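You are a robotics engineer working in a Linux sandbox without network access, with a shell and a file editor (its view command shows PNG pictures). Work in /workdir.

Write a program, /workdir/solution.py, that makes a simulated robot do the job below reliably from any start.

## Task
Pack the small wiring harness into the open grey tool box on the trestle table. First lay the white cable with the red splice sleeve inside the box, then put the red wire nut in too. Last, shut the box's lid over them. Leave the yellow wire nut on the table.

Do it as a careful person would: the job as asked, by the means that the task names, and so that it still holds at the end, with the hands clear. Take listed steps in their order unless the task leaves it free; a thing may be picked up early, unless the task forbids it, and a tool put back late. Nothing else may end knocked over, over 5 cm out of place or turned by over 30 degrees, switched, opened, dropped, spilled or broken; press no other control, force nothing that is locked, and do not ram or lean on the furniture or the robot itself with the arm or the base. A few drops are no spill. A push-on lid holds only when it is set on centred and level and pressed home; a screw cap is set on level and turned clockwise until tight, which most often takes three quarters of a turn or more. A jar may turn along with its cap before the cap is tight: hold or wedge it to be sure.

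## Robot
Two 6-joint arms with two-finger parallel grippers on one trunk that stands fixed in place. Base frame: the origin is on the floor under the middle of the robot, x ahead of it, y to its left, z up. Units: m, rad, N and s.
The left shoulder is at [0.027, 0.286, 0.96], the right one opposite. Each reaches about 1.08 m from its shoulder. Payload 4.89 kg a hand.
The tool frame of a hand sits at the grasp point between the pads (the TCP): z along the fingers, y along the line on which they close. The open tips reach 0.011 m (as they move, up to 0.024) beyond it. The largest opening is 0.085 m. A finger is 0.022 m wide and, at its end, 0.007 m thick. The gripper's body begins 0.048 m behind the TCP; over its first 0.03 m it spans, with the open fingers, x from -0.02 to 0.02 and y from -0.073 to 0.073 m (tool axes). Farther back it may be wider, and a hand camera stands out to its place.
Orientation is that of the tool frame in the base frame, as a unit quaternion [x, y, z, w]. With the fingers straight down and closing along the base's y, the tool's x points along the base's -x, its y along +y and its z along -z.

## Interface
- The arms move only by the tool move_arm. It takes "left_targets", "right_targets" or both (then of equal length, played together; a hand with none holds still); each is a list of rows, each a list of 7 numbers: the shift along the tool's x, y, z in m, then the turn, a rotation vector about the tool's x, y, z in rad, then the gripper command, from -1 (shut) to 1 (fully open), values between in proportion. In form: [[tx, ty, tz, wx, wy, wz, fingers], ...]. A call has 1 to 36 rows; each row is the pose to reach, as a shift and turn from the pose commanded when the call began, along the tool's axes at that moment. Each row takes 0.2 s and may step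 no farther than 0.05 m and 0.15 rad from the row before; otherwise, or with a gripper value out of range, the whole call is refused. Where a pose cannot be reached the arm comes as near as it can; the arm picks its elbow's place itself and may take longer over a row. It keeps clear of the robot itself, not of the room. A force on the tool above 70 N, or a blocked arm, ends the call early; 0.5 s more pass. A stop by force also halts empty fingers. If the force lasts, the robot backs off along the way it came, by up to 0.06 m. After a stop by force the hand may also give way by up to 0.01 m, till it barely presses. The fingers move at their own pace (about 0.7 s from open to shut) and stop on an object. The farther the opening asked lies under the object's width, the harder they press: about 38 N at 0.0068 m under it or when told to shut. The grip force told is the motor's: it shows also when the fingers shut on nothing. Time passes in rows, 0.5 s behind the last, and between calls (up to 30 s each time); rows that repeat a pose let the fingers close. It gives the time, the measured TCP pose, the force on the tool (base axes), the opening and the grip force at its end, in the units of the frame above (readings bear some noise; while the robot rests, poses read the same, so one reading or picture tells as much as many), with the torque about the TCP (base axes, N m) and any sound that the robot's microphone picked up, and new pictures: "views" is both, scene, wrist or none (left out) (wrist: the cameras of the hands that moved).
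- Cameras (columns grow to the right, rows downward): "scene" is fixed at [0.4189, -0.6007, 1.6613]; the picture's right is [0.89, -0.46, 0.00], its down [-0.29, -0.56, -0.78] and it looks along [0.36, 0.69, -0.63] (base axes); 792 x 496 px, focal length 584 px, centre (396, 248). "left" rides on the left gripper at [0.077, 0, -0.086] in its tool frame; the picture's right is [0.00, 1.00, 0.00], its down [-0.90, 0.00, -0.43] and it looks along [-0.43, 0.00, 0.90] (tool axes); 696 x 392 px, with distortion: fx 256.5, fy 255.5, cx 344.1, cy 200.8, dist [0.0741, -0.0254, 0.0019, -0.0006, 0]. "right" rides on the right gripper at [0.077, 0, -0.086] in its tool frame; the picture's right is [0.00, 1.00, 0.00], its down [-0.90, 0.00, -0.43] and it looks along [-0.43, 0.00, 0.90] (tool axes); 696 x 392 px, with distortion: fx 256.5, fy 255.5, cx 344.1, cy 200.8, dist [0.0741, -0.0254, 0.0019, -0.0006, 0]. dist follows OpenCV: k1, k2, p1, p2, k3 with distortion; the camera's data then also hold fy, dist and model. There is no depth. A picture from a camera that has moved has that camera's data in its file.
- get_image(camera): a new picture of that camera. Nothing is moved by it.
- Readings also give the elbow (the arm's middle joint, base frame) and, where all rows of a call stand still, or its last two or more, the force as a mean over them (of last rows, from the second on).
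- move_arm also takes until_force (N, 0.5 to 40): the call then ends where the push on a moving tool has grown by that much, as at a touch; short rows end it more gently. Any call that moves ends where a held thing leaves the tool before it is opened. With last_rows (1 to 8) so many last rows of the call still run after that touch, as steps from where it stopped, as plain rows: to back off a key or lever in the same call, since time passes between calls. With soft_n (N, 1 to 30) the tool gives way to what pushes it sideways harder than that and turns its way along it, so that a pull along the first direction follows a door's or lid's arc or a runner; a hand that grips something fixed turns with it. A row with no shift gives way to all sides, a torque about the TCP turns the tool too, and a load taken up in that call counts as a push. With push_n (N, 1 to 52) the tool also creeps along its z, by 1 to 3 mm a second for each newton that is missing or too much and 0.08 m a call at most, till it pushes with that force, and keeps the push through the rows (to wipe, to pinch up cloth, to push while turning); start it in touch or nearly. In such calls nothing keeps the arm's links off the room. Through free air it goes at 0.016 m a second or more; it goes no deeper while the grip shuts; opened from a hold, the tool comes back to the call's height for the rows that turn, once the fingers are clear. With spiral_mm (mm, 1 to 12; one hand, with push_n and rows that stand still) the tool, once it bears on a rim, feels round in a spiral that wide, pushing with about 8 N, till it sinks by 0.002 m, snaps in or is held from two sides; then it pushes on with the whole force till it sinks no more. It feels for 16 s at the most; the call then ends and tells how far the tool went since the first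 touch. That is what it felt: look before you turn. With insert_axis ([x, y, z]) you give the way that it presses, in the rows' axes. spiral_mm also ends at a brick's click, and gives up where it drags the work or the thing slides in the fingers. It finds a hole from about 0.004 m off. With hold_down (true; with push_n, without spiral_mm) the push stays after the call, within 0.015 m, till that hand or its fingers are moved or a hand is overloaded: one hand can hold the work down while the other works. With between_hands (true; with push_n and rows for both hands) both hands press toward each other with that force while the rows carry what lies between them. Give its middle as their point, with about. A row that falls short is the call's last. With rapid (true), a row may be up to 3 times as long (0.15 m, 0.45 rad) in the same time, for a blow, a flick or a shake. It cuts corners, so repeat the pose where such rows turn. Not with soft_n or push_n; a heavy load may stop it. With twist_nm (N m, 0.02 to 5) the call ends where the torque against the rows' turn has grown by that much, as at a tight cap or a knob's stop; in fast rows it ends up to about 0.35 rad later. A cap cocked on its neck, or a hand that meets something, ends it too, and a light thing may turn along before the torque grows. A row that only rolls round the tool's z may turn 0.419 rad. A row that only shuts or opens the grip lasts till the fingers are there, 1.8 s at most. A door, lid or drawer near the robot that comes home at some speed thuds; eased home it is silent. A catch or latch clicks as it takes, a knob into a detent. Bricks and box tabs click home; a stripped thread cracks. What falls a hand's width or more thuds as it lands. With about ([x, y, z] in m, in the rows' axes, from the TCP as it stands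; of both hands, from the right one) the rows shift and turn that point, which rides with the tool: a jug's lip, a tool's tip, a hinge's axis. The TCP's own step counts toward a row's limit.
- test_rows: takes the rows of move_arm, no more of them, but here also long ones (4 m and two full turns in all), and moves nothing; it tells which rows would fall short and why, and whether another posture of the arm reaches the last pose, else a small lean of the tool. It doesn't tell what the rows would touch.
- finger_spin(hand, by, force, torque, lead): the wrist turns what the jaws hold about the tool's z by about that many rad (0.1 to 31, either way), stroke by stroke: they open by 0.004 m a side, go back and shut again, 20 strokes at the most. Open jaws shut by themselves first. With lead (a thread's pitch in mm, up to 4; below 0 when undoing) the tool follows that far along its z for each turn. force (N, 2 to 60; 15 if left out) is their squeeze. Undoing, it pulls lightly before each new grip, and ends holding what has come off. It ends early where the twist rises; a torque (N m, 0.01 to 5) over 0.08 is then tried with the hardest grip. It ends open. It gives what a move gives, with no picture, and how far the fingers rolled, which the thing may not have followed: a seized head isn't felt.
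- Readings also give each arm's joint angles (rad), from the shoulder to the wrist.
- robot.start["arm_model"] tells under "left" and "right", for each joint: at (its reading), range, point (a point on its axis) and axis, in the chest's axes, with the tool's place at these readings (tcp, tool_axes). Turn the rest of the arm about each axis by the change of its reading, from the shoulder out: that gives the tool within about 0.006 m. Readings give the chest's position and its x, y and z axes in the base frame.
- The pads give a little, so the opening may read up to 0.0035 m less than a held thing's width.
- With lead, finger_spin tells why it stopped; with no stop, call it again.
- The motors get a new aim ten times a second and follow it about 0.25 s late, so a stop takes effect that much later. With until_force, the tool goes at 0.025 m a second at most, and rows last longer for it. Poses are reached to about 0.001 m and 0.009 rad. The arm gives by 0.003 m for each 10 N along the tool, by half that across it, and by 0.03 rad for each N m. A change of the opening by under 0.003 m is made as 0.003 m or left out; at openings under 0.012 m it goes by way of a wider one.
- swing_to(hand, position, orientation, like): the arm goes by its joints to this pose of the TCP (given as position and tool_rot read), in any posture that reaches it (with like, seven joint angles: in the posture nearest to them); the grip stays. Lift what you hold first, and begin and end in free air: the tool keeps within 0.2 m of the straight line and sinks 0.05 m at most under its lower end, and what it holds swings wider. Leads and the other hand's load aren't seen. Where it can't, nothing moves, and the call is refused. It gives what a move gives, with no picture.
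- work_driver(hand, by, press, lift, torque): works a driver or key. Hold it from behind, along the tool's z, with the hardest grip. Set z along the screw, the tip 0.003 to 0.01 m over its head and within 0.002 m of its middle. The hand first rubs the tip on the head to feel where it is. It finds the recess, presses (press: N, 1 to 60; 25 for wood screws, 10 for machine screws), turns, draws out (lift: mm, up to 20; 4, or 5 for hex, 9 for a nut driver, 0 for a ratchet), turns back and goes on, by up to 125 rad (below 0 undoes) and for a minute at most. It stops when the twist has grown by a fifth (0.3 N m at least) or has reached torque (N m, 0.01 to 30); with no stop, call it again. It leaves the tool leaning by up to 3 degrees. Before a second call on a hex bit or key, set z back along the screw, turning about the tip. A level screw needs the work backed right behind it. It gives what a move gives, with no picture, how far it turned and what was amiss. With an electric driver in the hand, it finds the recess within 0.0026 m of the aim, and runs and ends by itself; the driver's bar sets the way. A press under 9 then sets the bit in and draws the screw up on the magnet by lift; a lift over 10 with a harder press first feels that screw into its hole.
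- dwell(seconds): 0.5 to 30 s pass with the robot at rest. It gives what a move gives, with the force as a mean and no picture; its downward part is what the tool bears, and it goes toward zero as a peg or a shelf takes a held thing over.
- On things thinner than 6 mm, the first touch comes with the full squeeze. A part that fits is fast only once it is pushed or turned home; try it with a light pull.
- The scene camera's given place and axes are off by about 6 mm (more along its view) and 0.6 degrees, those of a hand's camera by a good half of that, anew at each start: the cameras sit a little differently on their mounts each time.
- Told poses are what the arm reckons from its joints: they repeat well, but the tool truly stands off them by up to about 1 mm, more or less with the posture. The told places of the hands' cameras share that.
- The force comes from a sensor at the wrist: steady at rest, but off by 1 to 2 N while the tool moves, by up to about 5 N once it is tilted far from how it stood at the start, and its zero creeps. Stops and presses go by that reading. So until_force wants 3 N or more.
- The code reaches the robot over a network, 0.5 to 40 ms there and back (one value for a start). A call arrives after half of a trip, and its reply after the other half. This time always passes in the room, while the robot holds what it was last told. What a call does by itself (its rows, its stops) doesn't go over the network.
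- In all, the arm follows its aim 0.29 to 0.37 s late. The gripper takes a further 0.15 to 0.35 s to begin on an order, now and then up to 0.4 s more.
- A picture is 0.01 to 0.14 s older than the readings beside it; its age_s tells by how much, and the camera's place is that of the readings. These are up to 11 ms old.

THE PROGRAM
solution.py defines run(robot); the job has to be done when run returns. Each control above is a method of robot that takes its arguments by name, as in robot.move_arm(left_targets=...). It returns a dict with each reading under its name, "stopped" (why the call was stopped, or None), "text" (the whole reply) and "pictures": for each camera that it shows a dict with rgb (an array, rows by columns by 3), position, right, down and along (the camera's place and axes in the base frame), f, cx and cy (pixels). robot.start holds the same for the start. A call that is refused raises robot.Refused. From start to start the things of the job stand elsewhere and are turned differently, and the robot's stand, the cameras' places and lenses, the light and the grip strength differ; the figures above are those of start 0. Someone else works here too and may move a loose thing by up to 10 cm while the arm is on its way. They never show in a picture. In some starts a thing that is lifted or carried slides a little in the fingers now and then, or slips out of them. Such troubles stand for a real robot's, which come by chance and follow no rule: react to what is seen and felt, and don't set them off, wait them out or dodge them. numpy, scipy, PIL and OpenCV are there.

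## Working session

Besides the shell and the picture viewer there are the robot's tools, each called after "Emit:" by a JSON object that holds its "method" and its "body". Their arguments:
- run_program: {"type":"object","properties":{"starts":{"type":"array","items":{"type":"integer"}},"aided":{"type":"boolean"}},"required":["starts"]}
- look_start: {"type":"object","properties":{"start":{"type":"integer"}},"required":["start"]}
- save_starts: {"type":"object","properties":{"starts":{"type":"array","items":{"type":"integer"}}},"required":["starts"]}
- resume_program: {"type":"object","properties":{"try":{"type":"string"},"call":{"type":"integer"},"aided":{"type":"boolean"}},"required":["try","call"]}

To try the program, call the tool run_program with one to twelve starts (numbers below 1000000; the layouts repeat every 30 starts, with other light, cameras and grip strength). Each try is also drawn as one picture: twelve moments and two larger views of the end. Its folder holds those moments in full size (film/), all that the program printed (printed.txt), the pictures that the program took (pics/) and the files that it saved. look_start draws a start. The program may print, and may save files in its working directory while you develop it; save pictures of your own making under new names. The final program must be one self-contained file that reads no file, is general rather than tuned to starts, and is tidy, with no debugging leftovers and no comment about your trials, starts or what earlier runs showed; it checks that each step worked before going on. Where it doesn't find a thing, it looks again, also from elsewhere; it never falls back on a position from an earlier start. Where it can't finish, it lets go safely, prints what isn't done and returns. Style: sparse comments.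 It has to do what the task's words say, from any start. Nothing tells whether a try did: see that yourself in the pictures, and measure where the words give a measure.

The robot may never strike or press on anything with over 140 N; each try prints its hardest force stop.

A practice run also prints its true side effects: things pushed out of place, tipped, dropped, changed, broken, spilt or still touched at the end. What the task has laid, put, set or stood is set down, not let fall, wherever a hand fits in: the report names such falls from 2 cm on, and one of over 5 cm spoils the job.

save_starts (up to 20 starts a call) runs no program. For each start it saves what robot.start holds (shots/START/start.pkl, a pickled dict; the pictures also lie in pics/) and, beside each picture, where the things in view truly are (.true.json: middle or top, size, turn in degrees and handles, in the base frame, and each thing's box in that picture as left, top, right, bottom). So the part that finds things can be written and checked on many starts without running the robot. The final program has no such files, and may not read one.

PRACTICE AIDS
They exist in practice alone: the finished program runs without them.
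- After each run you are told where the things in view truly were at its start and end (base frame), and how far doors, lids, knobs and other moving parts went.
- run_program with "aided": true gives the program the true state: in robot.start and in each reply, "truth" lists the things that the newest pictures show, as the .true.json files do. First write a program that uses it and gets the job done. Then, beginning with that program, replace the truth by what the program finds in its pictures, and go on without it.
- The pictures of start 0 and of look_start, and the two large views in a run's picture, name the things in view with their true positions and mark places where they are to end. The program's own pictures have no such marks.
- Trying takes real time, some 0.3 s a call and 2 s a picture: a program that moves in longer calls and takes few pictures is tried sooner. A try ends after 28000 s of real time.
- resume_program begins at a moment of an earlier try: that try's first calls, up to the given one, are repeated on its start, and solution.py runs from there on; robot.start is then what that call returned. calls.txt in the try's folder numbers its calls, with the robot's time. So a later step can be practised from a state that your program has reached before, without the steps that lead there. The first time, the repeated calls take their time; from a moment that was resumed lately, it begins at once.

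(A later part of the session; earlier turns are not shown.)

```bash
cd /workdir; ls; wc -l src/*.py; cat build.sh; cat src/a_head.py src/b_box.py src/c_view.py
```

```text
build.sh
dev
pics
runs
shots
solution.py
src
src_v1
src_v2
start0
view
   57 src/a_head.py
   68 src/b_box.py
  121 src/c_view.py
  149 src/d_arm.py
  217 src/e_plan.py
  100 src/f_findbox.py
  191 src/g_findred.py
  344 src/h_job.py
 1247 total
#!/bin/sh
cd /workdir
if [ "$1" = final ]; then cat src/*.py > solution.py; else cat src/*.py dev/trace.py > solution.py; fi
if [ "$1" = hook ]; then echo "DROPS = $2" >> solution.py; cat dev/hook.py >> solution.py; fi
python3 -c "import ast;ast.parse(open('solution.py').read())" && wc -l solution.py
"""Pack the sleeved cable and the red wire nut into the tool box, then shut its lid."""
import itertools
from collections import namedtuple

import cv2
import numpy as np
from scipy import ndimage, optimize, spatial
from scipy.spatial.transform import Rotation

UP = np.array([0.0, 0.0, 1.0])
TABLE = 0.775
CLUTTER = 0.15  # height allowed for things on the table that have not been measured
SIDEWAYS = 0.58  # farther to a side than this there may be a wall
FULL_GAP = 0.085
CAMERA = np.array([0.077, 0.0, -0.086])
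CAMERA_PITCH = np.arcsin(0.43)
STEREO = 0.04 * np.array([[1, 0, 0], [0, 1, 0], [-1, 0, 0], [0, -1, 0]])


class Failed(Exception):
    pass


def unit(v):
    v = np.asarray(v, float)
    return v / np.maximum(np.linalg.norm(v, axis=-1, keepdims=True), 1e-12)


def dot(a, b):
    return (a * b).sum(-1)


def heading(angle):
    angle = np.asarray(angle, float)
    return np.stack([np.cos(angle), np.sin(angle), np.zeros_like(angle)], -1)


def frame(z, x):
    z, x = np.broadcast_arrays(unit(z), x)
    x = unit(x - z * dot(x, z)[..., None])
    return np.stack([x, np.cross(z, x), z], -1)


def turn(vector):
    return Rotation.from_rotvec(vector).as_matrix()


def grid(*axes):
    return [a.ravel() for a in np.meshgrid(*axes, indexing="ij")]


def slab(points, low, high):
    """Signed distance to an axis-aligned block."""
    d = np.maximum(np.asarray(low) - points, points - np.asarray(high))
    return np.linalg.norm(np.maximum(d, 0), axis=-1) + np.minimum(d.max(-1), 0)


class Box:
    """The tool box: x along its length, y toward the hinge, z up from the table."""

    LENGTH, WIDTH, HEIGHT, FLOOR = 0.2, 0.101, 0.123, 0.004
    HINGE = np.array([0.0, 0.106, 0.124])
    LID_REACH, LID_DEPTH, OPEN = 0.208, 0.0555, np.radians(105)

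    def __init__(self, x, y, yaw):
        self.pose = np.array([x, y, yaw])
        self.origin = np.array([x, y, TABLE])
        self.axes = turn([0, 0, yaw])

    def world(self, points):
        return self.origin + np.asarray(points, float) @ self.axes.T

    def local(self, points):
        return (np.asarray(points, float) - self.origin) @ self.axes

    @staticmethod
    def lid_axes(angle):
        """Columns: along the hinge, out from the hinge, out of the lid's top."""
        c, s = np.cos(angle), np.sin(angle)
        return np.array([[1, 0, 0], [0, -c, s], [0, s, c]])

    def on_lid(self, points, angle):
        return self.world(self.HINGE + np.asarray(points, float) @ self.lid_axes(angle).T)

    def floor(self):
        x, y = grid(np.arange(-0.15, 0.151, 0.025), np.arange(-0.045, 0.046, 0.015))
        return self.world(np.column_stack([x, y, np.full(len(x), self.FLOOR)]))

    def apart(self, other):
        """How far a corner lies from the same corner of another box, at the most."""
        corners = np.column_stack(grid([-self.LENGTH, self.LENGTH], [-self.WIDTH, self.WIDTH], [0]))
        return np.linalg.norm(self.world(corners) - other.world(corners), axis=1).max()

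    def holds(self, points):
        p = self.local(points)
        return (np.abs(p[..., :2]) < [self.LENGTH, self.WIDTH]).all(-1) & (p[..., 2] < self.HEIGHT)

    def body_distance(self, points):
        p = self.local(points)
        outer = slab(p, [-self.LENGTH, -self.WIDTH - 0.01, -1], [self.LENGTH, self.WIDTH + 0.006, self.HEIGHT])
        inner = slab(p, [0.007 - self.LENGTH, 0.006 - self.WIDTH, -1], [self.LENGTH - 0.007, self.WIDTH - 0.006, 1])
        return np.maximum(outer, -inner)

    def lid_distance(self, points, angle):
        p = (self.local(points) - self.HINGE) @ self.lid_axes(angle)
        shell = slab(p, [-0.203, -0.003, -0.003], [0.203, self.LID_REACH + 0.003, self.LID_DEPTH])
        latches = slab(p, [-0.15, self.LID_REACH, -0.012], [0.15, self.LID_REACH + 0.012, 0.026])
        handle = slab(p, [-0.085, 0.09, 0], [0.085, 0.125, 0.088])
        return np.minimum(shell, np.minimum(latches, handle))

    def distance(self, points):
        return np.minimum(self.body_distance(points), self.lid_distance(points, self.OPEN))

    def hides(self, points, eye):
        """Whether the body or the lid, taken as solid, stands between the points and an eye."""
        def crossed(a, b, low, high):
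            ends = (np.array([low, high])[:, None] - a) / np.where(np.abs(b - a) < 1e-9, 1e-9, b - a)
            return np.maximum(ends.min(0).max(-1), 0) < np.minimum(ends.max(0).min(-1), 1)

        a, b, axes = self.local(points), self.local(eye), self.lid_axes(self.OPEN)
        x, y = self.LENGTH - 0.005, self.WIDTH - 0.005
        return crossed(a, b, [-x, -y, 0], [x, y, self.HEIGHT - 0.002]) | crossed(
            (a - self.HINGE) @ axes, (b - self.HINGE) @ axes, [-x, 0.004, 0.002], [x, self.LID_REACH - 0.005, self.LID_DEPTH - 0.005])


class View:
    """A picture without its lens distortion, with the hand that took it masked out."""

    def __init__(self, picture, arm=None):
        self.eye = np.array(picture["position"], float)
        self.axes = np.array([picture["right"], picture["down"], picture["along"]], float)
        self.K = np.array([[picture["f"], 0, picture["cx"]], [0, picture.get("fy", picture["f"]), picture["cy"]], [0, 0, 1]])
        self.rgb = np.asarray(picture["rgb"], np.float32)
        self.height, self.width = self.rgb.shape[:2]
        clear = np.ones((self.height, self.width), np.uint8)
        if "dist" in picture:
            maps = cv2.initUndistortRectifyMap(self.K, np.array(picture["dist"], float), None, self.K,
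                                               (self.width, self.height), cv2.CV_32FC1)
            self.rgb = np.clip(cv2.remap(self.rgb, *maps, cv2.INTER_CUBIC, borderMode=cv2.BORDER_REPLICATE), 0, 255)
            clear = cv2.remap(clear, *maps, cv2.INTER_NEAREST)
        if arm:
            self.hide_hand(clear, arm)
        self.clear = cv2.erode(clear, np.ones((7, 7), np.uint8), borderValue=0) > 0
        self.log = np.log(blur(self.rgb, 0.7) + 6)
        self.tensors = {}

    def hide_hand(self, clear, arm):
        tip, half = tip_reach(arm.gap), arm.gap / 2
        for s in (-1, 1):
            finger = ((-0.016, 0.016), (s * (half - 0.005), s * (half + 0.014)), (tip + 0.005, tip - 0.04))
            links = ((-0.022, 0.022), (s * max(0, half - 0.014), s * 0.078), (tip - 0.034, -0.07))
            for block in (finger, links, ((-0.025, 0.025), (0, s * 0.04), (-0.055, -0.07))):
                corners = arm.p + np.array(list(itertools.product(*block))) @ arm.R.T
                local = (corners - self.eye) @ self.axes.T
                local[:, 2] = np.maximum(local[:, 2], 0.004)
                pixels = (local / local[:, 2:]) @ self.K[:2].T
                cv2.fillConvexPoly(clear, cv2.convexHull(pixels.astype(np.int32)), 0)

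    def project(self, points):
        local = (np.asarray(points) - self.eye) @ (self.K @ self.axes).T
        return np.where(local[..., 2:] > 0.02, local[..., :2] / np.maximum(local[..., 2:], 0.02), -1e4)

    def ray(self, pixels):
        pixels = np.asarray(pixels, float)
        return unit(np.concatenate([pixels, np.ones_like(pixels[..., :1])], -1) @ np.linalg.inv(self.K @ self.axes).T)

    def at_height(self, pixels, z):
        ray = self.ray(pixels)
        return self.eye + ray * ((z - self.eye[2]) / np.minimum(ray[..., 2], -1e-3))[..., None]

    def scale(self, point):
        """Metres per pixel at a point."""
        return float((point - self.eye) @ self.axes[2]) / self.K[0, 0]

    def index(self, pixels):
        """Rows and columns for pixels; those outside fall on the masked border."""
        return (np.clip(pixels[..., 1] + 0.5, 0, self.height - 1).astype(int),
                np.clip(pixels[..., 0] + 0.5, 0, self.width - 1).astype(int))

    def sees(self, points):
        return self.clear[self.index(self.project(points))]

    def edges(self, sigma):
        """Products of the picture's relative gradients (xx, xy, yy) at a scale."""
        if sigma not in self.tensors:
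            image = np.log(blur(self.rgb, sigma) + 15)
            dx, dy = (cv2.Sobel(image, cv2.CV_32F, *d, scale=sigma / 8) for d in ((1, 0), (0, 1)))
            self.tensors[sigma] = np.dstack([(dx * dx).mean(-1), (dx * dy).mean(-1), (dy * dy).mean(-1)])
        return self.tensors[sigma]

    def colours(self, points):
        return self.log[self.index(self.project(points))]

    def plane(self, origin, right, down):
        """The homography from a grid in space to the picture."""
        return self.K @ self.axes @ np.stack([right, down, origin - self.eye], 1)


def warp(image, homography, size):
    return cv2.warpPerspective(image, homography, size, flags=cv2.INTER_LINEAR | cv2.WARP_INVERSE_MAP)


def blur(image, sigma):
    return cv2.GaussianBlur(image, (0, 0), sigma)


def relief(views, centre, radius=0.17, cell=0.0012):
    """Points on the edges of what stands around a place, by plane-sweep stereo."""
    count = int(2 * radius / cell)
    size, eye = (count, count), views[0].eye
    corner = np.array([centre[0] - radius, centre[1] - radius, TABLE])
    heights = np.arange(-0.012, CLUTTER + 0.012, 0.003)

    def sweep(view, image, height):
        share = 1 - height / (eye[2] - TABLE)
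        return warp(image, view.plane(eye + (corner - eye) * share, [cell * share, 0, 0], [0, cell * share, 0]), size)

    details = []
    for view in views:
        level = np.median(sweep(view, view.rgb, 0)[sweep(view, view.clear.astype(np.float32), 0) > 0.99])
        image = np.log(blur(view.rgb, 0.8) / level + 0.3)
        details.append(np.dstack([image - blur(image, 2.5), view.clear.astype(np.float32)]))
    first = sweep(views[0], details[0], 0)
    energy = blur((first[..., :3] ** 2).sum(-1), 2.0) + 1e-5
    some, every = [], []
    for height in heights:
        others = [sweep(view, detail, height) for view, detail in zip(views[1:], details[1:])]
        errors = np.array([np.where(other[..., 3] > 0.99, blur(((other - first)[..., :3] ** 2).sum(-1), 2.0) / energy, np.nan)
                           for other in others])
        some.append(np.nan_to_num(np.fmin(errors[:2], errors[2:]), nan=9).mean(0))
        every.append(np.nan_to_num(errors).max(0))
    some, every, level = np.array(some), np.array(every), heights < 0.007
    # A mark on the table matches in every view; a raised edge may be hidden from one of two opposite views.
    flat = every[level].min(0) < np.maximum(1.2 * every[~level].min(0), 0.2).clip(max=0.55)
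    costs = (some + 0.05 * every)[~level]
    image = sweep(views[0], blur(views[0].rgb, 1.0), 0)
    slopes = [cv2.Sobel(image * 16, cv2.CV_32F, *d).astype(np.int16) for d in ((1, 0), (0, 1))]
    steepness = np.hypot(*np.float32(slopes)).max(-1)
    edges = (cv2.Canny(*slopes, 40, 80, L2gradient=True) > 0) & (steepness > 0.4 * ndimage.maximum_filter(steepness, 11))
    raised = edges & (first[..., 3] > 0.99) & (costs.min(0) < 0.4) & ~flat
    rows, columns = np.nonzero(raised)
    share = 1 - heights[~level][costs.argmin(0)[raised]] / (eye[2] - TABLE)
    points = eye + (corner + cell * np.stack([columns, rows, 0 * rows], 1) - eye) * share[:, None]
    return points[spatial.cKDTree(points).query_ball_point(points, 0.01, return_length=True) >= 10]
```

```bash
cd /workdir; cat src/d_arm.py src/e_plan.py
```

```text
def tip_reach(gap):
    """How far the finger tips stand beyond the TCP."""
    return 0.011 + 0.013 * np.sqrt(max(0.0, 1 - (gap / FULL_GAP) ** 2))


def lowest_tip(R, gap):
    """How far the lowest corner of the finger tips lies under the TCP."""
    return np.abs(R[..., 2, :]) @ [0.011, gap / 2 + 0.007, tip_reach(0)]


def finger_tips(p, R, gap):
    middle = p + tip_reach(gap) * R[..., 2]
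    return np.stack([middle + s * gap / 2 * R[..., 1] for s in (-1, 1)], -2)


def hand_balls(gap):
    """Balls (x, y, z, radius) in the tool frame that cover the hand."""
    tip, half = tip_reach(gap), gap / 2
    balls = []
    for s in (-1, 1):
        for x in (-0.007, 0.007):
            balls += [(x, s * (half + 0.0035), tip - 0.0045, 0.0045), (x, s * (half + 0.0035), tip - 0.013, 0.0045),
                      (x * 0.7, s * (half + 0.007), tip - 0.024, 0.007), (x * 0.7, s * (half + 0.008), tip - 0.036, 0.008)]
        balls += [(0, s * (half + 0.012), tip - 0.048, 0.015)]
    for s in (-1, 1):
        balls += [(0, s * (0.034 + 0.55 * half), tip - 0.066, 0.017), (0, s * (0.046 + 0.2 * half), -0.076, 0.021),
                  (0, s * (0.5 * half + 0.008), tip - 0.072, 0.021), (0, s * 0.034, -0.088, 0.022)]
    balls += [(0, 0, -0.1, 0.04), (0, 0, -0.125, 0.044), (-0.042, 0, -0.11, 0.031)]
    balls += [(0.083, 0, -0.097, 0.028), (0.055, 0, -0.12, 0.018)]
    balls += [(0, 0, z, 0.046) for z in (-0.16, -0.195, -0.23, -0.262)]
    return np.array(balls)


class Arm:
    """One arm: its kinematics, and its moves along paths of poses."""

    def __init__(self, robot, name):
        self.robot, self.name = robot, name
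        model, chest = robot.start["arm_model"][name], np.array(robot.start["chest position"])
        points, axes = np.array(model["point"]) + chest, np.array(model["axis"])
        self.side = 1.0 if name == "left" else -1.0
        self.base = np.array([points[0, 0], points[0, 1], points[1, 2]])
        self.upper = np.linalg.norm(np.cross(points[3] - points[1], axes[1]))
        self.fore = np.linalg.norm(np.cross(points[4] - points[3], axes[1]))
        self.offset = abs((points[5] - points[0]) @ axes[1])
        self.link = abs((points[6] - points[5]) @ axes[5])
        self.length = abs((model["tcp"] + chest - points[5]) @ axes[6])
        self.limits = np.delete(np.array(model["range"]), 2, 0)
        self.opening = FULL_GAP
        self.read(robot.start)

    def read(self, reply):
        self.p = np.array(reply[self.name + "_position"])
        self.R = Rotation.from_quat(reply[self.name + "_tool_rot"]).as_matrix()
        self.gap = reply[self.name + "_finger_gap"]

    def wrist(self, p, z):
        """The wrist's centre, the arm's bearing, the elbow's axis and the fifth joint's axis."""
        centre = p - self.length * z
        d = centre - self.base
        aside = np.arcsin(np.minimum(self.offset / np.hypot(d[..., 0], d[..., 1]), 1))
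        bearing = np.arctan2(d[..., 1], d[..., 0]) + self.side * aside
        across = heading(bearing + np.pi / 2)
        return centre, bearing, across, unit(np.cross(z, across))

    def solve(self, p, R):
        """Joint angles for poses, and the places of the elbow, the forearm's end and the wrist."""
        z, y = R[..., 2], R[..., 1]
        centre, bearing, across, fifth = self.wrist(p, z)
        ahead, knee = heading(bearing), centre - self.link * fifth
        r, h = dot(knee - self.base, ahead), knee[..., 2] - self.base[2]
        cosine = (r * r + h * h - self.upper ** 2 - self.fore ** 2) / (2 * self.upper * self.fore)
        bend = np.arccos(np.clip(cosine, -1, 1))
        lift = np.arctan2(r, h) - np.arctan2(self.fore * np.sin(bend), self.upper + self.fore * np.cos(bend))
        pitch = (np.arctan2(fifth[..., 2], dot(fifth, ahead)) + lift + bend + 1.4) % (2 * np.pi) - 1.4
        swing = np.arccos(np.clip(-self.side * dot(z, across), -1, 1))
        zero = np.cross(fifth, z)
        roll = self.side * np.arctan2(-dot(np.cross(zero, y), z), dot(zero, y))
        joints = np.stack([-self.side * bearing, lift, bend, pitch, swing, roll], -1)
        elbow = self.base + self.upper * (np.sin(lift)[..., None] * ahead + np.cos(lift)[..., None] * UP)
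        return joints, (elbow, knee + self.side * self.offset * across, knee, centre)

    def reaches(self, p, R):
        joints = self.solve(p, R)[0]
        inside = (joints > self.limits[:, 0] + 0.06) & (joints < self.limits[:, 1] - 0.06)
        return inside.all(-1) & (joints[..., 2] > 0.25) & (np.sin(joints[..., 4]) > 0.35)

    def balls(self, p, R, hand):
        """Centres and radii of balls that cover the hand, the wrist and the forearm."""
        elbow, end, knee, centre = self.solve(p, R)[1]
        links = [(elbow, end, 0, 1, 10), (end, knee, -0.25, 1.15, 7), (knee, centre, -0.2, 0.5, 3)]
        centres = [a + t * (b - a) for a, b, *shares in links for t in np.linspace(*shares)]
        held = p[..., None, :] + hand[:, :3] @ np.swapaxes(R, -1, -2)
        return np.concatenate([held, np.stack(centres, -2)], -2), np.r_[hand[:, 3], np.full(len(centres), 0.052)]

    def sprawl(self, p, R):
        """How far to a side the arm stands out."""
        centres, radii = self.balls(p, R, np.array([[0, 0, 0, 0.05], [*CAMERA, 0.04]]))
        return (np.abs(centres[..., 1]) + radii).max(-1)

    def between(self, start, end, shares):
        """Poses on a straight line; the last joint turns evenly, so it never passes its stop."""
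        (p0, R0), (p1, R1), t = start, end, np.asarray(shares)[:, None]
        p, z = p0 + t * (p1 - p0), unit(R0[:, 2] + t * (R1[:, 2] - R0[:, 2]))
        roll0, roll1 = self.solve(p0, R0)[0][5], self.solve(p1, R1)[0][5]
        roll = self.side * (roll0 + t * (roll1 - roll0))
        zero = np.cross(self.wrist(p, z)[3], z)
        y = zero * np.cos(roll) - np.cross(z, zero) * np.sin(roll)
        return p, np.stack([np.cross(y, z), y, z], -1)

    def trace(self, poses, step, ease=False):
        """Poses along a path, at most `step` metres and three times as many radians apart."""
        places, turns = [], []
        for start, end in zip(poses, poses[1:]):
            R = self.between(start, end, np.linspace(0, 1, 9))[1]
            angle = 8 * Rotation.from_matrix(np.swapaxes(R[:-1], 1, 2) @ R[1:]).magnitude().max()
            count = int(max(np.linalg.norm(end[0] - start[0]), angle / 3) / step) + 1
            steps = np.r_[0.2, 0.6, np.ones(count - 1), 0.6, 0.2] if ease and count > 1 else np.ones(count)
            p, R = self.between(start, end, np.cumsum(steps) / steps.sum())
            places.append(p)
            turns.append(R)
        return np.concatenate(places), np.concatenate(turns)

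    def send(self, rows, **options):
        fingers = 2 * self.opening / FULL_GAP - 1
        rows = [[*map(float, row), float(fingers)] for row in rows]
        reply = self.robot.move_arm(**{self.name + "_targets": rows}, views="none", **options)
        self.read(reply)
        return reply["stopped"]

    def move(self, *poses, step=0.04, ease=True, **options):
        """Follow the poses from where the hand is; returns why it stopped short, if it did."""
        places, turns = self.trace([(self.p, self.R), *poses], step, ease)
        for part in np.array_split(np.arange(len(places)), (len(places) + 35) // 36):
            shifts = (places[part] - self.p) @ self.R
            rolls = Rotation.from_matrix(self.R.T @ turns[part]).as_rotvec()
            stopped = self.send(np.hstack([shifts, rolls]), **options)
            if stopped:
                return stopped
        return None

    def shift(self, vector, **options):
        return self.move((self.p + vector, self.R), **options)

    def grip(self, opening):
        self.opening = opening
        return self.send(np.zeros((5, 6)))


Seat = namedtuple("Seat", "cost arm p R centre axis")
Hold = namedtuple("Hold", "cost arm grasp hand")


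def cramped(room, plenty):
    """The cost of having less than plenty of room."""
    return np.maximum(plenty - room, 0) ** 2 / plenty * 1.5


class Planner:
    """Knows what stands where, and finds poses and paths that keep clear of it."""

    def __init__(self):
        self.box = None
        self.tried = []  # where the finger tips were at earlier grasps
        self.random = np.random.default_rng(0)

    def clearance(self, arm, p, R, hand, floor=CLUTTER):
        """Least distance from the arm to the box and to a level above the table; -1 out of reach."""
        centres, radii = arm.balls(p, R, hand)
        room = centres[..., 2] - TABLE - floor
        if self.box:
            over = (np.abs(self.box.local(centres)[..., :2]) < [Box.LENGTH, Box.WIDTH]).all(-1)
            room = np.minimum(np.where(over, 1, room), self.box.distance(centres))
        return np.where(arm.reaches(p, R), (room - radii).min(-1), -1)

    def route(self, arm, goal, hand, floor=CLUTTER, margin=0.02):
        """The shortest clear path to a pose that is found by way of up to two other poses."""
        start = (arm.p, arm.R)
        ends = [float(self.clearance(arm, *pose, hand, floor)) for pose in (start, goal)]

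        def clear(poses):
            p, R = arm.trace(poses, 0.012)
            near = [room + 0.2 * np.linalg.norm(p - pose[0], axis=1) - 0.003 for room, pose in zip(ends, (start, goal))]
            return (self.clearance(arm, p, R, hand, floor) > np.clip(np.minimum(*near), -0.5, margin)).all()

        def length(poses):
            places = np.array([pose[0] for pose in poses])
            return np.linalg.norm(np.diff(places, axis=0) * [1, 1, 2], axis=1).sum()

        if clear([start, goal]):
            return [goal]
        for count, spread in ((1, 0.08), (2, 0.1), (2, 0.2), (3, 0.25)):
            paths = []
            for _ in range(250):
                p, R = arm.between(start, goal, np.sort(np.clip(self.random.uniform(-0.3, 1.3, count), 0, 1)))
                offsets = self.random.normal(0, spread, (count, 3)) * [1, 1, 0.6]
                offsets[:, 2] = np.abs(offsets[:, 2])
                paths.append([start, *zip(p + offsets, R), goal])
            for path in sorted(paths, key=length):
                p, R = (np.array(part) for part in zip(*path[1:-1]))
                if (self.clearance(arm, p, R, hand, floor) > margin).all() and clear(path):
                    return path[1:]
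        return None

    def viewpoints(self, arm, target, hand, higher=0.0):
        """Poses from which the hand's camera looks down on a target, the best first."""
        height, slant, bearing, roll, raised = grid(
            higher + np.array([0.31, 0.35, 0.41]), np.radians([0, 10, 20, 30, 42]), np.radians(np.arange(0, 360, 45)),
            np.radians(np.arange(0, 360, 20)), np.radians([0, 12]))
        eye = np.r_[target[:2], TABLE] + height[:, None] * (UP + np.tan(slant)[:, None] * heading(bearing))
        R = frame(target - eye, heading(roll)) @ turn(np.outer(CAMERA_PITCH - raised, [0, 1, 0]))
        p = eye - R @ CAMERA
        fit = arm.sprawl(p, R) < SIDEWAYS
        for shift in STEREO:
            keep = np.flatnonzero(fit)
            fit[keep] = self.clearance(arm, p[keep] + shift, R[keep], hand) > 0.02
        sight = eye[:, None] + np.linspace(0, 0.9, 30)[:, None] * (target - eye)[:, None]
        fit &= self.box.distance(sight).min(1) > 0.004
        effort = np.abs(arm.solve(p, R)[0][:, 5] - arm.solve(arm.p, arm.R)[0][5])
        cost = 2 * slant + 4 * height + 0.06 * effort + 0.5 * np.arccos(-R[:, 2, 2])
        return [(p[i], R[i]) for i in np.argsort(cost) if fit[i]]

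    @staticmethod
    def above(p, R):
        """Where the hand, drawn back along its fingers from a low pose, has cleared the clutter."""
        return p + R[..., 2] * ((TABLE + CLUTTER + 0.05 - p[..., 2]) / R[..., 2, 2])[..., None]

    def room(self, arm, p, R, hand, tops=(), shares=(0, 0.03, 0.07, 0.14, 0.25, 0.45, 0.7, 1)):
        """Clearance on the way down to low poses: to the box, the table and columns under the points `tops`."""
        way = p + np.array(shares)[:, None, None] * (self.above(p, R) - p)
        centres, radii = arm.balls(way, np.broadcast_to(R, (len(way), *R.shape)), hand)
        large = radii > 0.0125
        room = np.minimum(self.box.distance(centres), np.where(large, centres[..., 2] - TABLE, 1)) - radii
        if len(tops):
            columns = np.concatenate([tops - drop * UP for drop in np.arange(0, CLUTTER, 0.004)])
            columns = np.unique(np.round(columns[columns[:, 2] > TABLE] / 0.0015), axis=0) * 0.0015
            near = spatial.cKDTree(columns).query(centres, distance_upper_bound=0.08)[0] - radii
            room = np.minimum(room, np.where(large & (near > 0), 0.6 * near, near))
        return room.min((0, 2))

    def overreach(self, arm, p, R):
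        """The cost of standing out farther to a side, on the way to low poses, than an upright hand would."""
        needed = np.maximum(SIDEWAYS, np.abs(p[:, 1]) + 0.21)
        return 0.6 * np.maximum(arm.sprawl(self.above(p, R), R) - needed, 0)

    def grasps(self, arm, target):
        """Grasps that can be approached along the fingers: (cost, position, orientation), the best first."""
        item, long = target.item, target.item.half_length > 0
        yaw, pitch, tilt, aside = grid(
            target.bearing + np.radians(np.arange(0, 360, 180 if long else 15)),
            np.radians([0, -10, 10, -20, 20, -30, 30, -42, 42]),
            np.radians([0, -10, 10, -20, 20] if target.standing else [0]),
            [0, -0.02, 0.02] if long else [0, -0.004, 0.004])
        R = frame(-UP, heading(yaw)) @ turn(np.outer(pitch, [0, 1, 0])) @ turn(np.outer(tilt, [1, 0, 0]))
        waist = np.r_[target.centre[:2], target.ground + min(target.height / 2, 0.01)]
        p = waist + aside[:, None] * R[..., 0]
        p = p + R[..., 2] * ((target.ground + 0.001 + lowest_tip(R, item.opening) - p[:, 2]) / R[:, 2, 2])[:, None]
        # A short item whose middle is not well between the pads is squeezed out of them.
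        cover = np.where(long, 1, np.minimum(0.01 - np.abs(aside), tip_reach(0) - dot(waist - p, R[..., 2])))
        fit = (cover > 0) & arm.reaches(p, R) & arm.reaches(self.above(p, R), R)
        room = np.full(len(p), -1.0)
        room[fit] = self.room(arm, p[fit], R[fit], hand_balls(item.opening), target.clutter)
        cost = (0.012 * np.abs(pitch) + 0.02 * (1 + len(self.tried)) * np.abs(tilt) + 0.1 * np.abs(aside)
                + cramped(room, 0.012) + 1.5 * cramped(cover, 0.007) + self.overreach(arm, p, R)
                + 0.003 * np.sin(yaw - target.bearing) ** 2 + 0.0004 * np.abs(arm.solve(p, R)[0][:, 5]))
        for tip in self.tried:
            cost += 0.005 * np.exp(-((finger_tips(p, R, item.opening) - tip) ** 2).sum(-1) / 0.008 ** 2).sum(-1)
        return [(cost[i], p[i], R[i]) for i in np.argsort(cost) if room[i] > -0.004]

    def rakes(self, arm, target):
        """Strokes on which the shut fingers draw an item out into the open: (start, end, orientation), the best first."""
        clutter = target.clutter[self.box.distance(target.clutter) > 0.015]

        def free(points):
            level = np.linalg.norm((points[..., None, :] - clutter)[..., :2], axis=-1)
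            return np.minimum(self.box.distance(points), level.min(-1, initial=0.1))

        long = target.item.half_length > 0
        ways = heading(target.bearing + np.radians([90, 270] if long else np.arange(0, 360, 45)))
        gains = free(target.centre + 0.05 * ways) - free(target.centre)
        way, lean, pitch, roll, behind, along = grid(
            np.flatnonzero(gains > 0.01), np.radians([0, 15, 25, 35, 45]), np.radians([0, -20, 20]),
            np.radians(np.arange(0, 360, 45)), [0.022, 0.016, 0.011], [0, -0.07, 0.07] if long else [0])
        away = ways[way]
        fingers = np.tan(pitch)[:, None] * np.cross(UP, away) - np.tan(lean)[:, None] * away - UP
        R = frame(fingers, heading(target.bearing + roll))
        tip = target.centre + np.outer(along, target.axis) - behind[:, None] * away
        start = tip - tip_reach(0) * R[..., 2]
        start[:, 2] = target.ground + 0.002 + lowest_tip(R, 0)
        end = start + (behind[:, None] + 0.04) * away
        hook = behind - 0.011 * np.abs(dot(R[..., 0], away)) - 0.007 * np.abs(dot(R[..., 1], away))
        fit = (hook > 0.003) & (self.box.holds(tip) == self.box.holds(target.centre))
        fit &= arm.reaches(start, R) & arm.reaches(end, R) & arm.reaches(self.above(start, R), R)
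        room = np.full(len(R), -1.0)
        room[fit] = np.min([self.room(arm, p[fit], R[fit], hand_balls(0), clutter) for p in (start, end)], 0)
        cost = (0.015 * lean + 0.01 * np.abs(pitch) + 0.1 * np.abs(along) - gains[way]
                + cramped(room, 0.005) + cramped(hook, 0.012) + 0.3 * self.overreach(arm, start, R))
        return [(start[i], end[i], R[i]) for i in np.argsort(cost) if room[i] > -0.006]

    def seats(self, arm, target, grasp, hand, site):
        """Poses that set a held item down on one of a site's spots, the cheapest first."""
        item, (spots, tops) = target.item, site
        square = self.box.pose[2] - target.bearing
        swings = np.add.outer([0, 180], [0, -15, 15, -30, 30]).ravel() if item.half_length else np.arange(0, 360, 30)
        spot, swing, roll, pitch = grid(
            np.arange(len(spots)), square + np.radians(swings), np.radians([0, -9, 9, -18, 18]),
            np.radians([0] if item.half_length else [0, -12, 12, -24, 24]))
        centre = spots[spot] + item.mark * UP
        turns = turn(np.outer(swing, UP)) @ turn(np.outer(roll, target.axis) + np.outer(pitch, np.cross(UP, target.axis)))
        # The jaws square the item to themselves, so it is upright when they close along a level line.
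        closing = grasp[1][:, 1]
        level = turn(np.cross(closing, unit(closing * [1, 1, 0])))
        p, R = centre + turns @ level @ (grasp[0] - target.centre), turns @ level @ grasp[1]
        p[:, 2] = np.maximum(p[:, 2], spots[spot, 2] + 0.002 + lowest_tip(R, item.opening))
        effort = np.abs(arm.solve(p, R)[0][:, 5] - arm.solve(*grasp)[0][5])
        cost = 0.0006 * effort + 0.025 * np.hypot(roll, pitch) + 0.004 * np.linalg.norm(p - grasp[0], axis=1)
        keep = np.flatnonzero(arm.reaches(p, R) & arm.reaches(self.above(p, R), R) & (R[:, 2, 2] < -0.7))
        rough = self.room(arm, p[keep], R[keep], hand[hand[:, 3] > 0.011], tops, shares=[0])
        keep = keep[np.argsort(cost[keep] + cramped(rough, 0.025))[:400]]
        room = self.room(arm, p[keep], R[keep], hand, tops)
        cost[keep] += cramped(room, 0.025)
        best = sorted(keep[room > 0.003], key=cost.item)
        return [Seat(cost[i], arm, p[i], R[i], centre[i], turns[i] @ target.axis) for i in best]

    def handling(self, arm, target, site):
        """The grasp that is best together with its seat, or None."""
        item, best, leans = target.item, None, []
        line = item.line(target.centre, target.axis)
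        for cost, p, R in self.grasps(arm, target):
            if len(leans) >= (9 if item.half_length else 4) or best and best.cost < cost + 0.003:
                break
            if all(np.linalg.norm(R[2] - lean) > 0.1 for lean in leans):
                leans.append(R[2])
                load = np.column_stack([(line - p) @ R, np.full(len(line), 0.012)])
                hand = np.vstack([hand_balls(item.opening), load])
                seats = self.seats(arm, target, (p, R), hand, site)
                if seats and (not best or cost + seats[0].cost < best.cost):
                    best = Hold(cost + seats[0].cost, arm, (p, R), hand)
        return best

    def lid_sweeps(self, arm):
        """Paths on which the shut fingers tip the lid from behind and follow it down: (cost, poses), the best first."""
        box, hand = self.box, hand_balls(0)
        along, first, last, roll = grid(np.arange(-0.15, 0.151, 0.05), np.radians([0, 8, 16, 22, 28, 34, 40]), np.radians([0, 15]),
                                        np.radians(np.arange(0, 360, 15)))
        room, poses = np.ones(len(along)), []
        for angle, behind in [(Box.OPEN, 0.025)] + [(angle, 0) for angle in np.linspace(Box.OPEN, np.radians(10), 14)]:
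            _, out, normal = (box.axes @ box.lid_axes(angle)).T
            corner = box.on_lid(np.outer(along, [1, 0, 0]) + [0, Box.LID_REACH, Box.LID_DEPTH + behind], angle)
            lean = last + (first - last) * np.clip((angle - 0.2) / 1.2, 0, 1)
            z = unit(np.tan(lean)[:, None] * unit((corner - arm.base) * [1, 1, 0]) - UP)
            inward = np.where((z @ normal > 0)[:, None], z, -out)
            tip = corner + 0.027 * inward + 0.01 * unit(normal - (inward @ normal)[:, None] * inward)
            p, R = tip - tip_reach(0) * z, frame(z, heading(roll))
            centres, radii = arm.balls(p, R, hand)
            near = np.minimum(box.lid_distance(centres, angle), box.body_distance(centres)) - radii
            room = np.minimum(room, np.where(arm.reaches(p, R), near[:, radii > 0.016].min(1), -1))
            poses.append((p, R))
        entry = poses[0][0] - 0.08 * poses[0][1][..., 2], poses[0][1]
        seat = poses[-1][0] - 0.06 * UP, poses[-1][1]
        rolls = np.array([arm.solve(*pose)[0][:, 5] for pose in [entry] + poses])
        fit = (room > 0.004) & (self.clearance(arm, *entry, hand) > 0.008) & arm.reaches(*seat) & (np.abs(np.diff(rolls, axis=0)) < 1).all(0)
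        cost = 0.1 * np.abs(along) + 0.01 * first + 0.04 * last + 0.001 * np.abs(rolls[0]) - np.minimum(room, 0.02)
        return [(cost[i], [(p[i], R[i]) for p, R in [entry] + poses]) for i in np.argsort(cost) if fit[i]]
```

```bash
cd /workdir; cat src/h_job.py
```

```text
class Job:
    def __init__(self, robot):
        self.robot, self.plan = robot, Planner()
        self.arms = [Arm(robot, name) for name in ("left", "right")]
        self.seen = {Cable: [], Nut: []}  # picture by picture, the rated places where an item may be
        self.homes = {}  # where each item was first found
        self.packed = np.zeros((0, 3))  # points over what lies in the box
        self.first_views, self.scene_error = [], np.zeros(3)
        self.vacated = self.held = None

    def look(self, arm=None):
        camera = arm.name if arm else "scene"
        view = View(self.robot.get_image(camera=camera)["pictures"][camera], arm)
        if not arm:
            view.eye -= self.scene_error
        if self.plan.box:
            self.note(view)
        return view

    def note(self, view):
        for item, seen in self.seen.items():
            seen.append([(rating, place) for rating, place, _ in sightings(item, view, self.plan.box)
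                         if min(np.linalg.norm((place - arm.base)[:2]) for arm in self.arms) < 1.12])

    def go(self, arm, goals, hand):
        """Move to the first of the poses to which there is a clear path; returns that pose, or None."""
        for goal in goals[:8]:
            path = self.plan.route(arm, goal, hand)
            if path:
                stopped = arm.move(*path)
                return None if stopped or np.linalg.norm(arm.p - goal[0]) > 0.01 else goal
        return None

    def park(self, arm):
        rest = np.array([0.35, 0.38 * arm.side, 1.28]), frame(-UP, [-1, 0, 0])
        if np.linalg.norm(arm.p - rest[0]) > 0.02:
            self.go(arm, [rest], hand_balls(arm.gap))

    def use(self, arm):
        self.park(self.arms[arm is self.arms[0]])

    def nearest_arms(self, place):
        return self.arms if place[1] > -0.15 else self.arms[::-1]

    def find_box(self):
        """Look from high above with each camera both ways up, from new places as long as the box is in doubt."""
        views = [View(self.robot.start["pictures"][arm.name], arm) for arm in self.arms]
        for x, y, slant in ((0.58, 0.2, 0.36), (0.66, 0.3, 0.3), (0.45, 0.15, 0.5)):
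            for way, arm in itertools.product((-1, 1), self.arms):
                R = frame([slant, 0, -1], [way, 0, 0]) @ turn([0, CAMERA_PITCH, 0])
                arm.move((np.array([x, y * arm.side, 1.34]) - R @ CAMERA, R))
                views.append(self.look(arm))
            scene = self.look()
            fits = search_box(views[-4:] + [scene])
            box, score = fits[0]
            if score > max([0.24] + [rival for other, rival in fits if box.apart(other) > 0.07]) + 0.03:
                self.plan.box = box = mean_fit(views[-4:], box)
                shown = [fit for fit, _ in search_box([scene], box.origin[:2], (0.05, 0.05)) if fit.apart(box) < 0.07]
                self.scene_error = (shown + [box])[0].origin - box.origin
                self.first_views = views + [scene]
                for view in self.first_views:
                    self.note(view)
                return
        raise Failed("the tool box was not found")

    def box_moved(self, arm):
        """Look whether the box still stands where it did, and follow it if not."""
        views, known = [self.look(arm), self.look()], self.plan.box
        nearby = known.pose + 0.003 * np.column_stack(grid(range(-5, 6), range(-5, 6), (-5, 0, 5)))
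        stays = box_score(views, known, nearby, 1.0).max()
        for box, score in search_box(views, known.origin[:2], (0.14, 0.14)):
            if score > max(stays + 0.1, 0.27) and 0.035 < box.apart(known) < 0.25:
                self.packed = box.world(known.local(self.packed))
                self.plan.box = box
                return True
        return False

    def look_at(self, place, used, higher):
        """Bring a hand's camera over a place, away from the eyes used before; returns the arm and its viewpoints."""
        hand = hand_balls(FULL_GAP)
        for arm in self.nearest_arms(place):
            viewpoints = self.plan.viewpoints(arm, place, hand, higher)
            fresh = [(p, R) for p, R in viewpoints if all(np.linalg.norm((p + R @ CAMERA - eye)[:2]) > 0.04 for eye in used)]
            if fresh:
                self.use(arm)
                arm.opening = FULL_GAP
                if self.go(arm, fresh, hand):
                    used.append(arm.p + arm.R @ CAMERA)
                    return arm, viewpoints
        return None, []

    def measure(self, item, arm, viewpoints, first):
        """Measure a sighting from several sides; returns the target if it proves to be the item."""
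        p, R, views = arm.p, arm.R, [first.patch.view]
        for shift in STEREO:
            arm.move((p + shift, R))
            views.append(self.look(arm))
        # Seen with the hand turned about, the error of the camera's mount changes sides and cancels.
        turned = sorted(viewpoints[:600], key=lambda pose: round(max(pose[1][:, 1] @ R[:, 1], -0.4), 1))
        extra = [self.look(arm)] if self.go(arm, turned, hand_balls(FULL_GAP)) else []
        seen = list(filter(None, (best_near(item, view, self.plan.box, first.place, 0.025) for view in views + extra)))
        if len(seen) < 4:
            return None
        target = Target(item, [sighting.patch for sighting in seen], self.plan.box)
        if target.miss > 0.004 or np.mean([sighting.rating for sighting in seen]) < 0.3 or self.foreign(target):
            return None
        target.survey(views)
        return target

    def foreign(self, target):
        """Whether a red spot is part of another thing."""
        at_home = any(np.linalg.norm(target.centre - home) < 0.035 for home in self.homes.values())
        if at_home or target.item not in self.homes:
            return abs(target.ground - TABLE) > 0.01
        there_before = sum(red_near(view, target.centre[None], 0.008)[0] for view in self.first_views) > 1
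        return there_before or target.ground < TABLE - 0.03

    def likely_places(self, item):
        """Places where the item seemed to be, weighted by how many pictures agree and how new they are."""
        seen = self.seen[item]
        for age, found in enumerate(reversed(seen)):
            for rating, place in found:
                support = sum(max([r for r, other in view if np.linalg.norm(other - place) < 0.035], default=0) for view in seen)
                yield rating * np.sqrt(support) * 0.95 ** age, place

    def locate(self, item, hint, looks):
        """Examine the likeliest places first, then look over the table and the box from higher up."""
        sweep = [np.array([x, y, TABLE]) for x in (0.45, 0.7, 0.95) for y in (-0.4, -0.1, 0.15, 0.4)]
        sweep += list(self.plan.box.world([[-0.1, 0, 0], [0.1, 0, 0]]))
        visited, eyes = [], []
        for _ in range(looks):
            last = visited[-1] if visited else self.arms[0].p
            options = [(0.1 - 0.03 * np.linalg.norm(place - last), place, 0.17) for place in sweep]
            options += [(weight, place, 0) for weight, place in self.likely_places(item)]
            options += [] if hint is None else [(9, hint, 0)]
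            visits = [sum(np.linalg.norm((place - old)[:2]) < 0.035 for old in visited) for _, place, _ in options]
            _, place, higher = options[np.argmax([option[0] * 0.02 ** count for option, count in zip(options, visits)])]
            visited.append(place)
            arm, viewpoints = self.look_at(place, eyes, higher)
            first = arm and best_near(item, self.look(arm), self.plan.box, place, 0.045)
            target = first and not higher and self.measure(item, arm, viewpoints, first)
            if target:
                return target
        return None

    def site(self, relay):
        """The spots to set an item down on, and points over what lies around them."""
        return self.vacated if relay else (self.plan.box.floor(), self.packed)

    def choose_hold(self, target):
        """The best hold to bring an item into the box or, as a relay for the other hand, to where the last one lay."""
        for relay in (False, True) if self.vacated else (False,):
            holds = []
            for arm in self.nearest_arms(target.centre):
                if all(hold.cost > 0.025 for hold in holds):
                    holds += filter(None, [self.plan.handling(arm, target, self.site(relay))])
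            if holds:
                return min(holds, key=lambda hold: hold.cost), relay
        return None, False

    @staticmethod
    def lower(arm, p, R, force=6.0):
        """Approach a low pose with a guard on the force, the last centimetre slowly; returns why it stopped short."""
        slow = p + 0.012 * unit(arm.p - p)
        return (arm.move((slow, R), step=0.02, ease=False, until_force=force)
                or arm.move((p, R), step=0.0015, ease=False, until_force=4.0))

    def pick(self, target, hold, watch):
        """Grasp and lift the item, watching on the way down that it stays put; returns whether it is in the hand."""
        def gone():
            return "gone" if watch and not target.shows_in(self.look(arm)) else None

        item, arm, (p, R) = target.item, hold.arm, hold.grasp
        top, near = (self.plan.above(p, R), R), (p - 0.055 * R[:, 2], R)
        self.use(arm)
        arm.opening, stopped = item.opening, "no way"
        if self.go(arm, [top], hand_balls(arm.gap)):
            stopped = arm.move(near, step=0.02, ease=False, until_force=6.0) or gone() or self.lower(arm, p, R) or gone()
            if not stopped:
                arm.grip(0)
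                self.held = hold if item.fits(arm.gap) else None
                if not self.held:
                    arm.grip(item.opening)
            if arm.move(top, step=0.02):
                arm.move(top, step=0.02)
        if not item.fits(arm.gap):
            self.held = None
        if stopped != "gone":
            self.plan.tried += list(finger_tips(p, R, item.opening))
        return bool(self.held)

    def rake(self, target):
        """Draw an item away from what keeps the open hand from it; returns whether there was room to."""
        for arm in self.nearest_arms(target.centre):
            for start, end, R in self.plan.rakes(arm, target)[:3]:
                self.use(arm)
                arm.opening = 0
                if self.go(arm, [(self.plan.above(start, R), R)], hand_balls(0)):
                    self.lower(arm, start + 0.018 * UP, R)
                    arm.shift((start[2] - arm.p[2]) * UP, step=0.0015, ease=False, until_force=6.0)
                    arm.shift(end - start, step=0.003, ease=False, until_force=8.0)
                    arm.move((self.plan.above(arm.p, R), R), step=0.02)
                    self.plan.tried.clear()
                    return True
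        return False

    def set_down(self, arm, item, seat):
        """Lower the held item until it bears on something, and let go at the seat's level; returns whether it did."""
        top, laid = arm.p, False
        for force in (6.0, 12.0):
            self.lower(arm, seat.p + 0.002 * seat.R[:, 2], seat.R, force)
            laid = item.fits(arm.gap) and arm.p[2] < seat.p[2] + 0.012
            if laid or not item.fits(arm.gap):
                self.held = None
                arm.grip(item.opening)
                break
        arm.move((top, seat.R), step=0.02)
        return laid

    def place(self, target, hold, relay):
        """Carry the item to a seat and set it down; returns the seat, or None if the item slipped on the way."""
        item, arm = target.item, hold.arm
        for attempt in range(5):
            seats = self.plan.seats(arm, target, hold.grasp, hold.hand, self.site(relay))[attempt:]
            tops = [(self.plan.above(seat.p, seat.R), seat.R) for seat in seats]
            top = self.go(arm, tops, hold.hand)
            if item.fits(arm.gap) and not self.box_moved(arm) and top:
                seat = next(seat for seat, other in zip(seats, tops) if other is top)
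                if self.set_down(arm, item, seat):
                    return seat
            if not (self.held and item.fits(arm.gap)):
                self.held = None
                return None
        raise Failed(item.name + " could not be set down")

    def bring(self, target, inside, watch):
        """One try at getting an item into the box; returns where to look for it next, and its seat if it was set down."""
        hold, relay = self.choose_hold(target)
        awkward = not hold or hold.cost > 0.02 and (inside or len(self.plan.tried) > 2)
        if awkward and self.rake(target) or not hold or not self.pick(target, hold, watch):
            return target.centre, None
        self.plan.tried.clear()
        seat = self.place(target, hold, relay)
        if not seat:
            return np.r_[hold.arm.p[:2], TABLE], None
        if not (inside or relay):
            self.vacated = np.array([[*target.centre[:2], target.ground]]), target.clutter
        return seat.centre, seat

    def pack(self, item):
        hint = seat = None
        retries = 4  # for laying down anew what has fallen into the box
        for _ in range(14):
            laid = seat and self.plan.box.holds(seat.centre)
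            seen = laid and best_near(item, self.look(seat.arm), self.plan.box, hint, 0.04)
            if seen and self.plan.box.holds(seen.place):
                return self.keep_clear_of(item.line(seen.place, seat.axis))
            target = self.locate(item, hint, 5 if laid else 32)
            if not target and laid:
                return self.keep_clear_of(item.line(seat.centre, seat.axis))
            if not target:
                raise Failed(item.name + " was not found")
            inside = bool(self.plan.box.holds(target.centre) and target.ground < TABLE + 0.02)
            retries -= inside
            if inside and (laid or retries < 0):
                return self.keep_clear_of(item.line(target.centre, target.axis))
            # If it is found again at the same place, it was only hidden from the hand's camera.
            watch = hint is None or np.linalg.norm(target.centre - hint) > 0.005
            self.homes.setdefault(item, target.centre)
            hint, seat = self.bring(target, inside, watch)
            self.seen[item].clear()
        raise Failed(item.name + " could not be picked up")

    def keep_clear_of(self, points):
        self.packed = np.vstack([self.packed, points + 0.015 * UP])

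    @staticmethod
    def lid_height(arm):
        """Feel for the lid under the finger tips; returns how far it stands above shut, or None."""
        shut = TABLE + Box.HINGE[2] + Box.LID_DEPTH + lowest_tip(arm.R, 0)
        if not arm.shift((shut - 0.012 - arm.p[2]) * UP, step=0.0015, ease=False, until_force=3.0):
            return None
        return arm.p[2] - shut

    def latch(self, arm):
        """Press the lid onto its catch, harder each time, until it stays down."""
        height = self.lid_height(arm)
        for force in (15.0, 28.0, 40.0, 52.0):
            if height is None:
                break
            arm.send(np.zeros((8, 6)), push_n=force)
            arm.shift(0.02 * UP)
            height = self.lid_height(arm)
            if height is not None and height < 0.003:
                return True
        return False

    def reach_behind_lid(self):
        """Bring the shut fingers of one hand behind the lid; returns the arm and the poses of its sweep."""
        sweeps = [(cost, poses, arm) for arm in self.arms for cost, poses in self.plan.lid_sweeps(arm)[:4]]
        for _, poses, arm in sorted(sweeps, key=lambda sweep: sweep[0]):
            self.use(arm)
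            arm.opening = 0
            if self.go(arm, poses[:1], hand_balls(0)):
                return arm, poses[1:]
        raise Failed("the lid is out of reach")

    def shut_lid(self):
        for _ in range(4):
            arm, poses = self.reach_behind_lid()
            if self.box_moved(arm):
                continue
            shut = (not arm.move(poses[0], step=0.02, until_force=6.0)
                    and not arm.move(*poses[1:], step=0.03, ease=False, until_force=20.0) and self.latch(arm))
            arm.shift(-0.07 * arm.R[:, 2])
            if shut:
                return
            self.park(arm)
        raise Failed("the lid could not be shut")

    def finish(self):
        """Put back whatever is still held, and draw the hands clear."""
        if self.held:
            arm, (p, R) = self.held.arm, self.held.grasp
            self.go(arm, [(self.plan.above(p, R), R)], self.held.hand)
            top, R = arm.p, arm.R
            self.lower(arm, top + (p[2] - top[2]) / R[2, 2] * R[:, 2], R)
            arm.grip(Item.opening)
            arm.move((top, R), step=0.02)
        for arm in self.arms:
            self.park(arm)


def run(robot):
    job = Job(robot)
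    steps = [("find the tool box", job.find_box), ("lay the cable in the box", lambda: job.pack(Cable)),
             ("put the red wire nut in", lambda: job.pack(Nut)), ("shut the lid", job.shut_lid)]
    try:
        while steps:
            steps[0][1]()
            steps.pop(0)
    except (Failed, robot.Refused) as error:
        print(f"Not done: {', '.join(name for name, _ in steps)} ({error})")
    job.finish()
```

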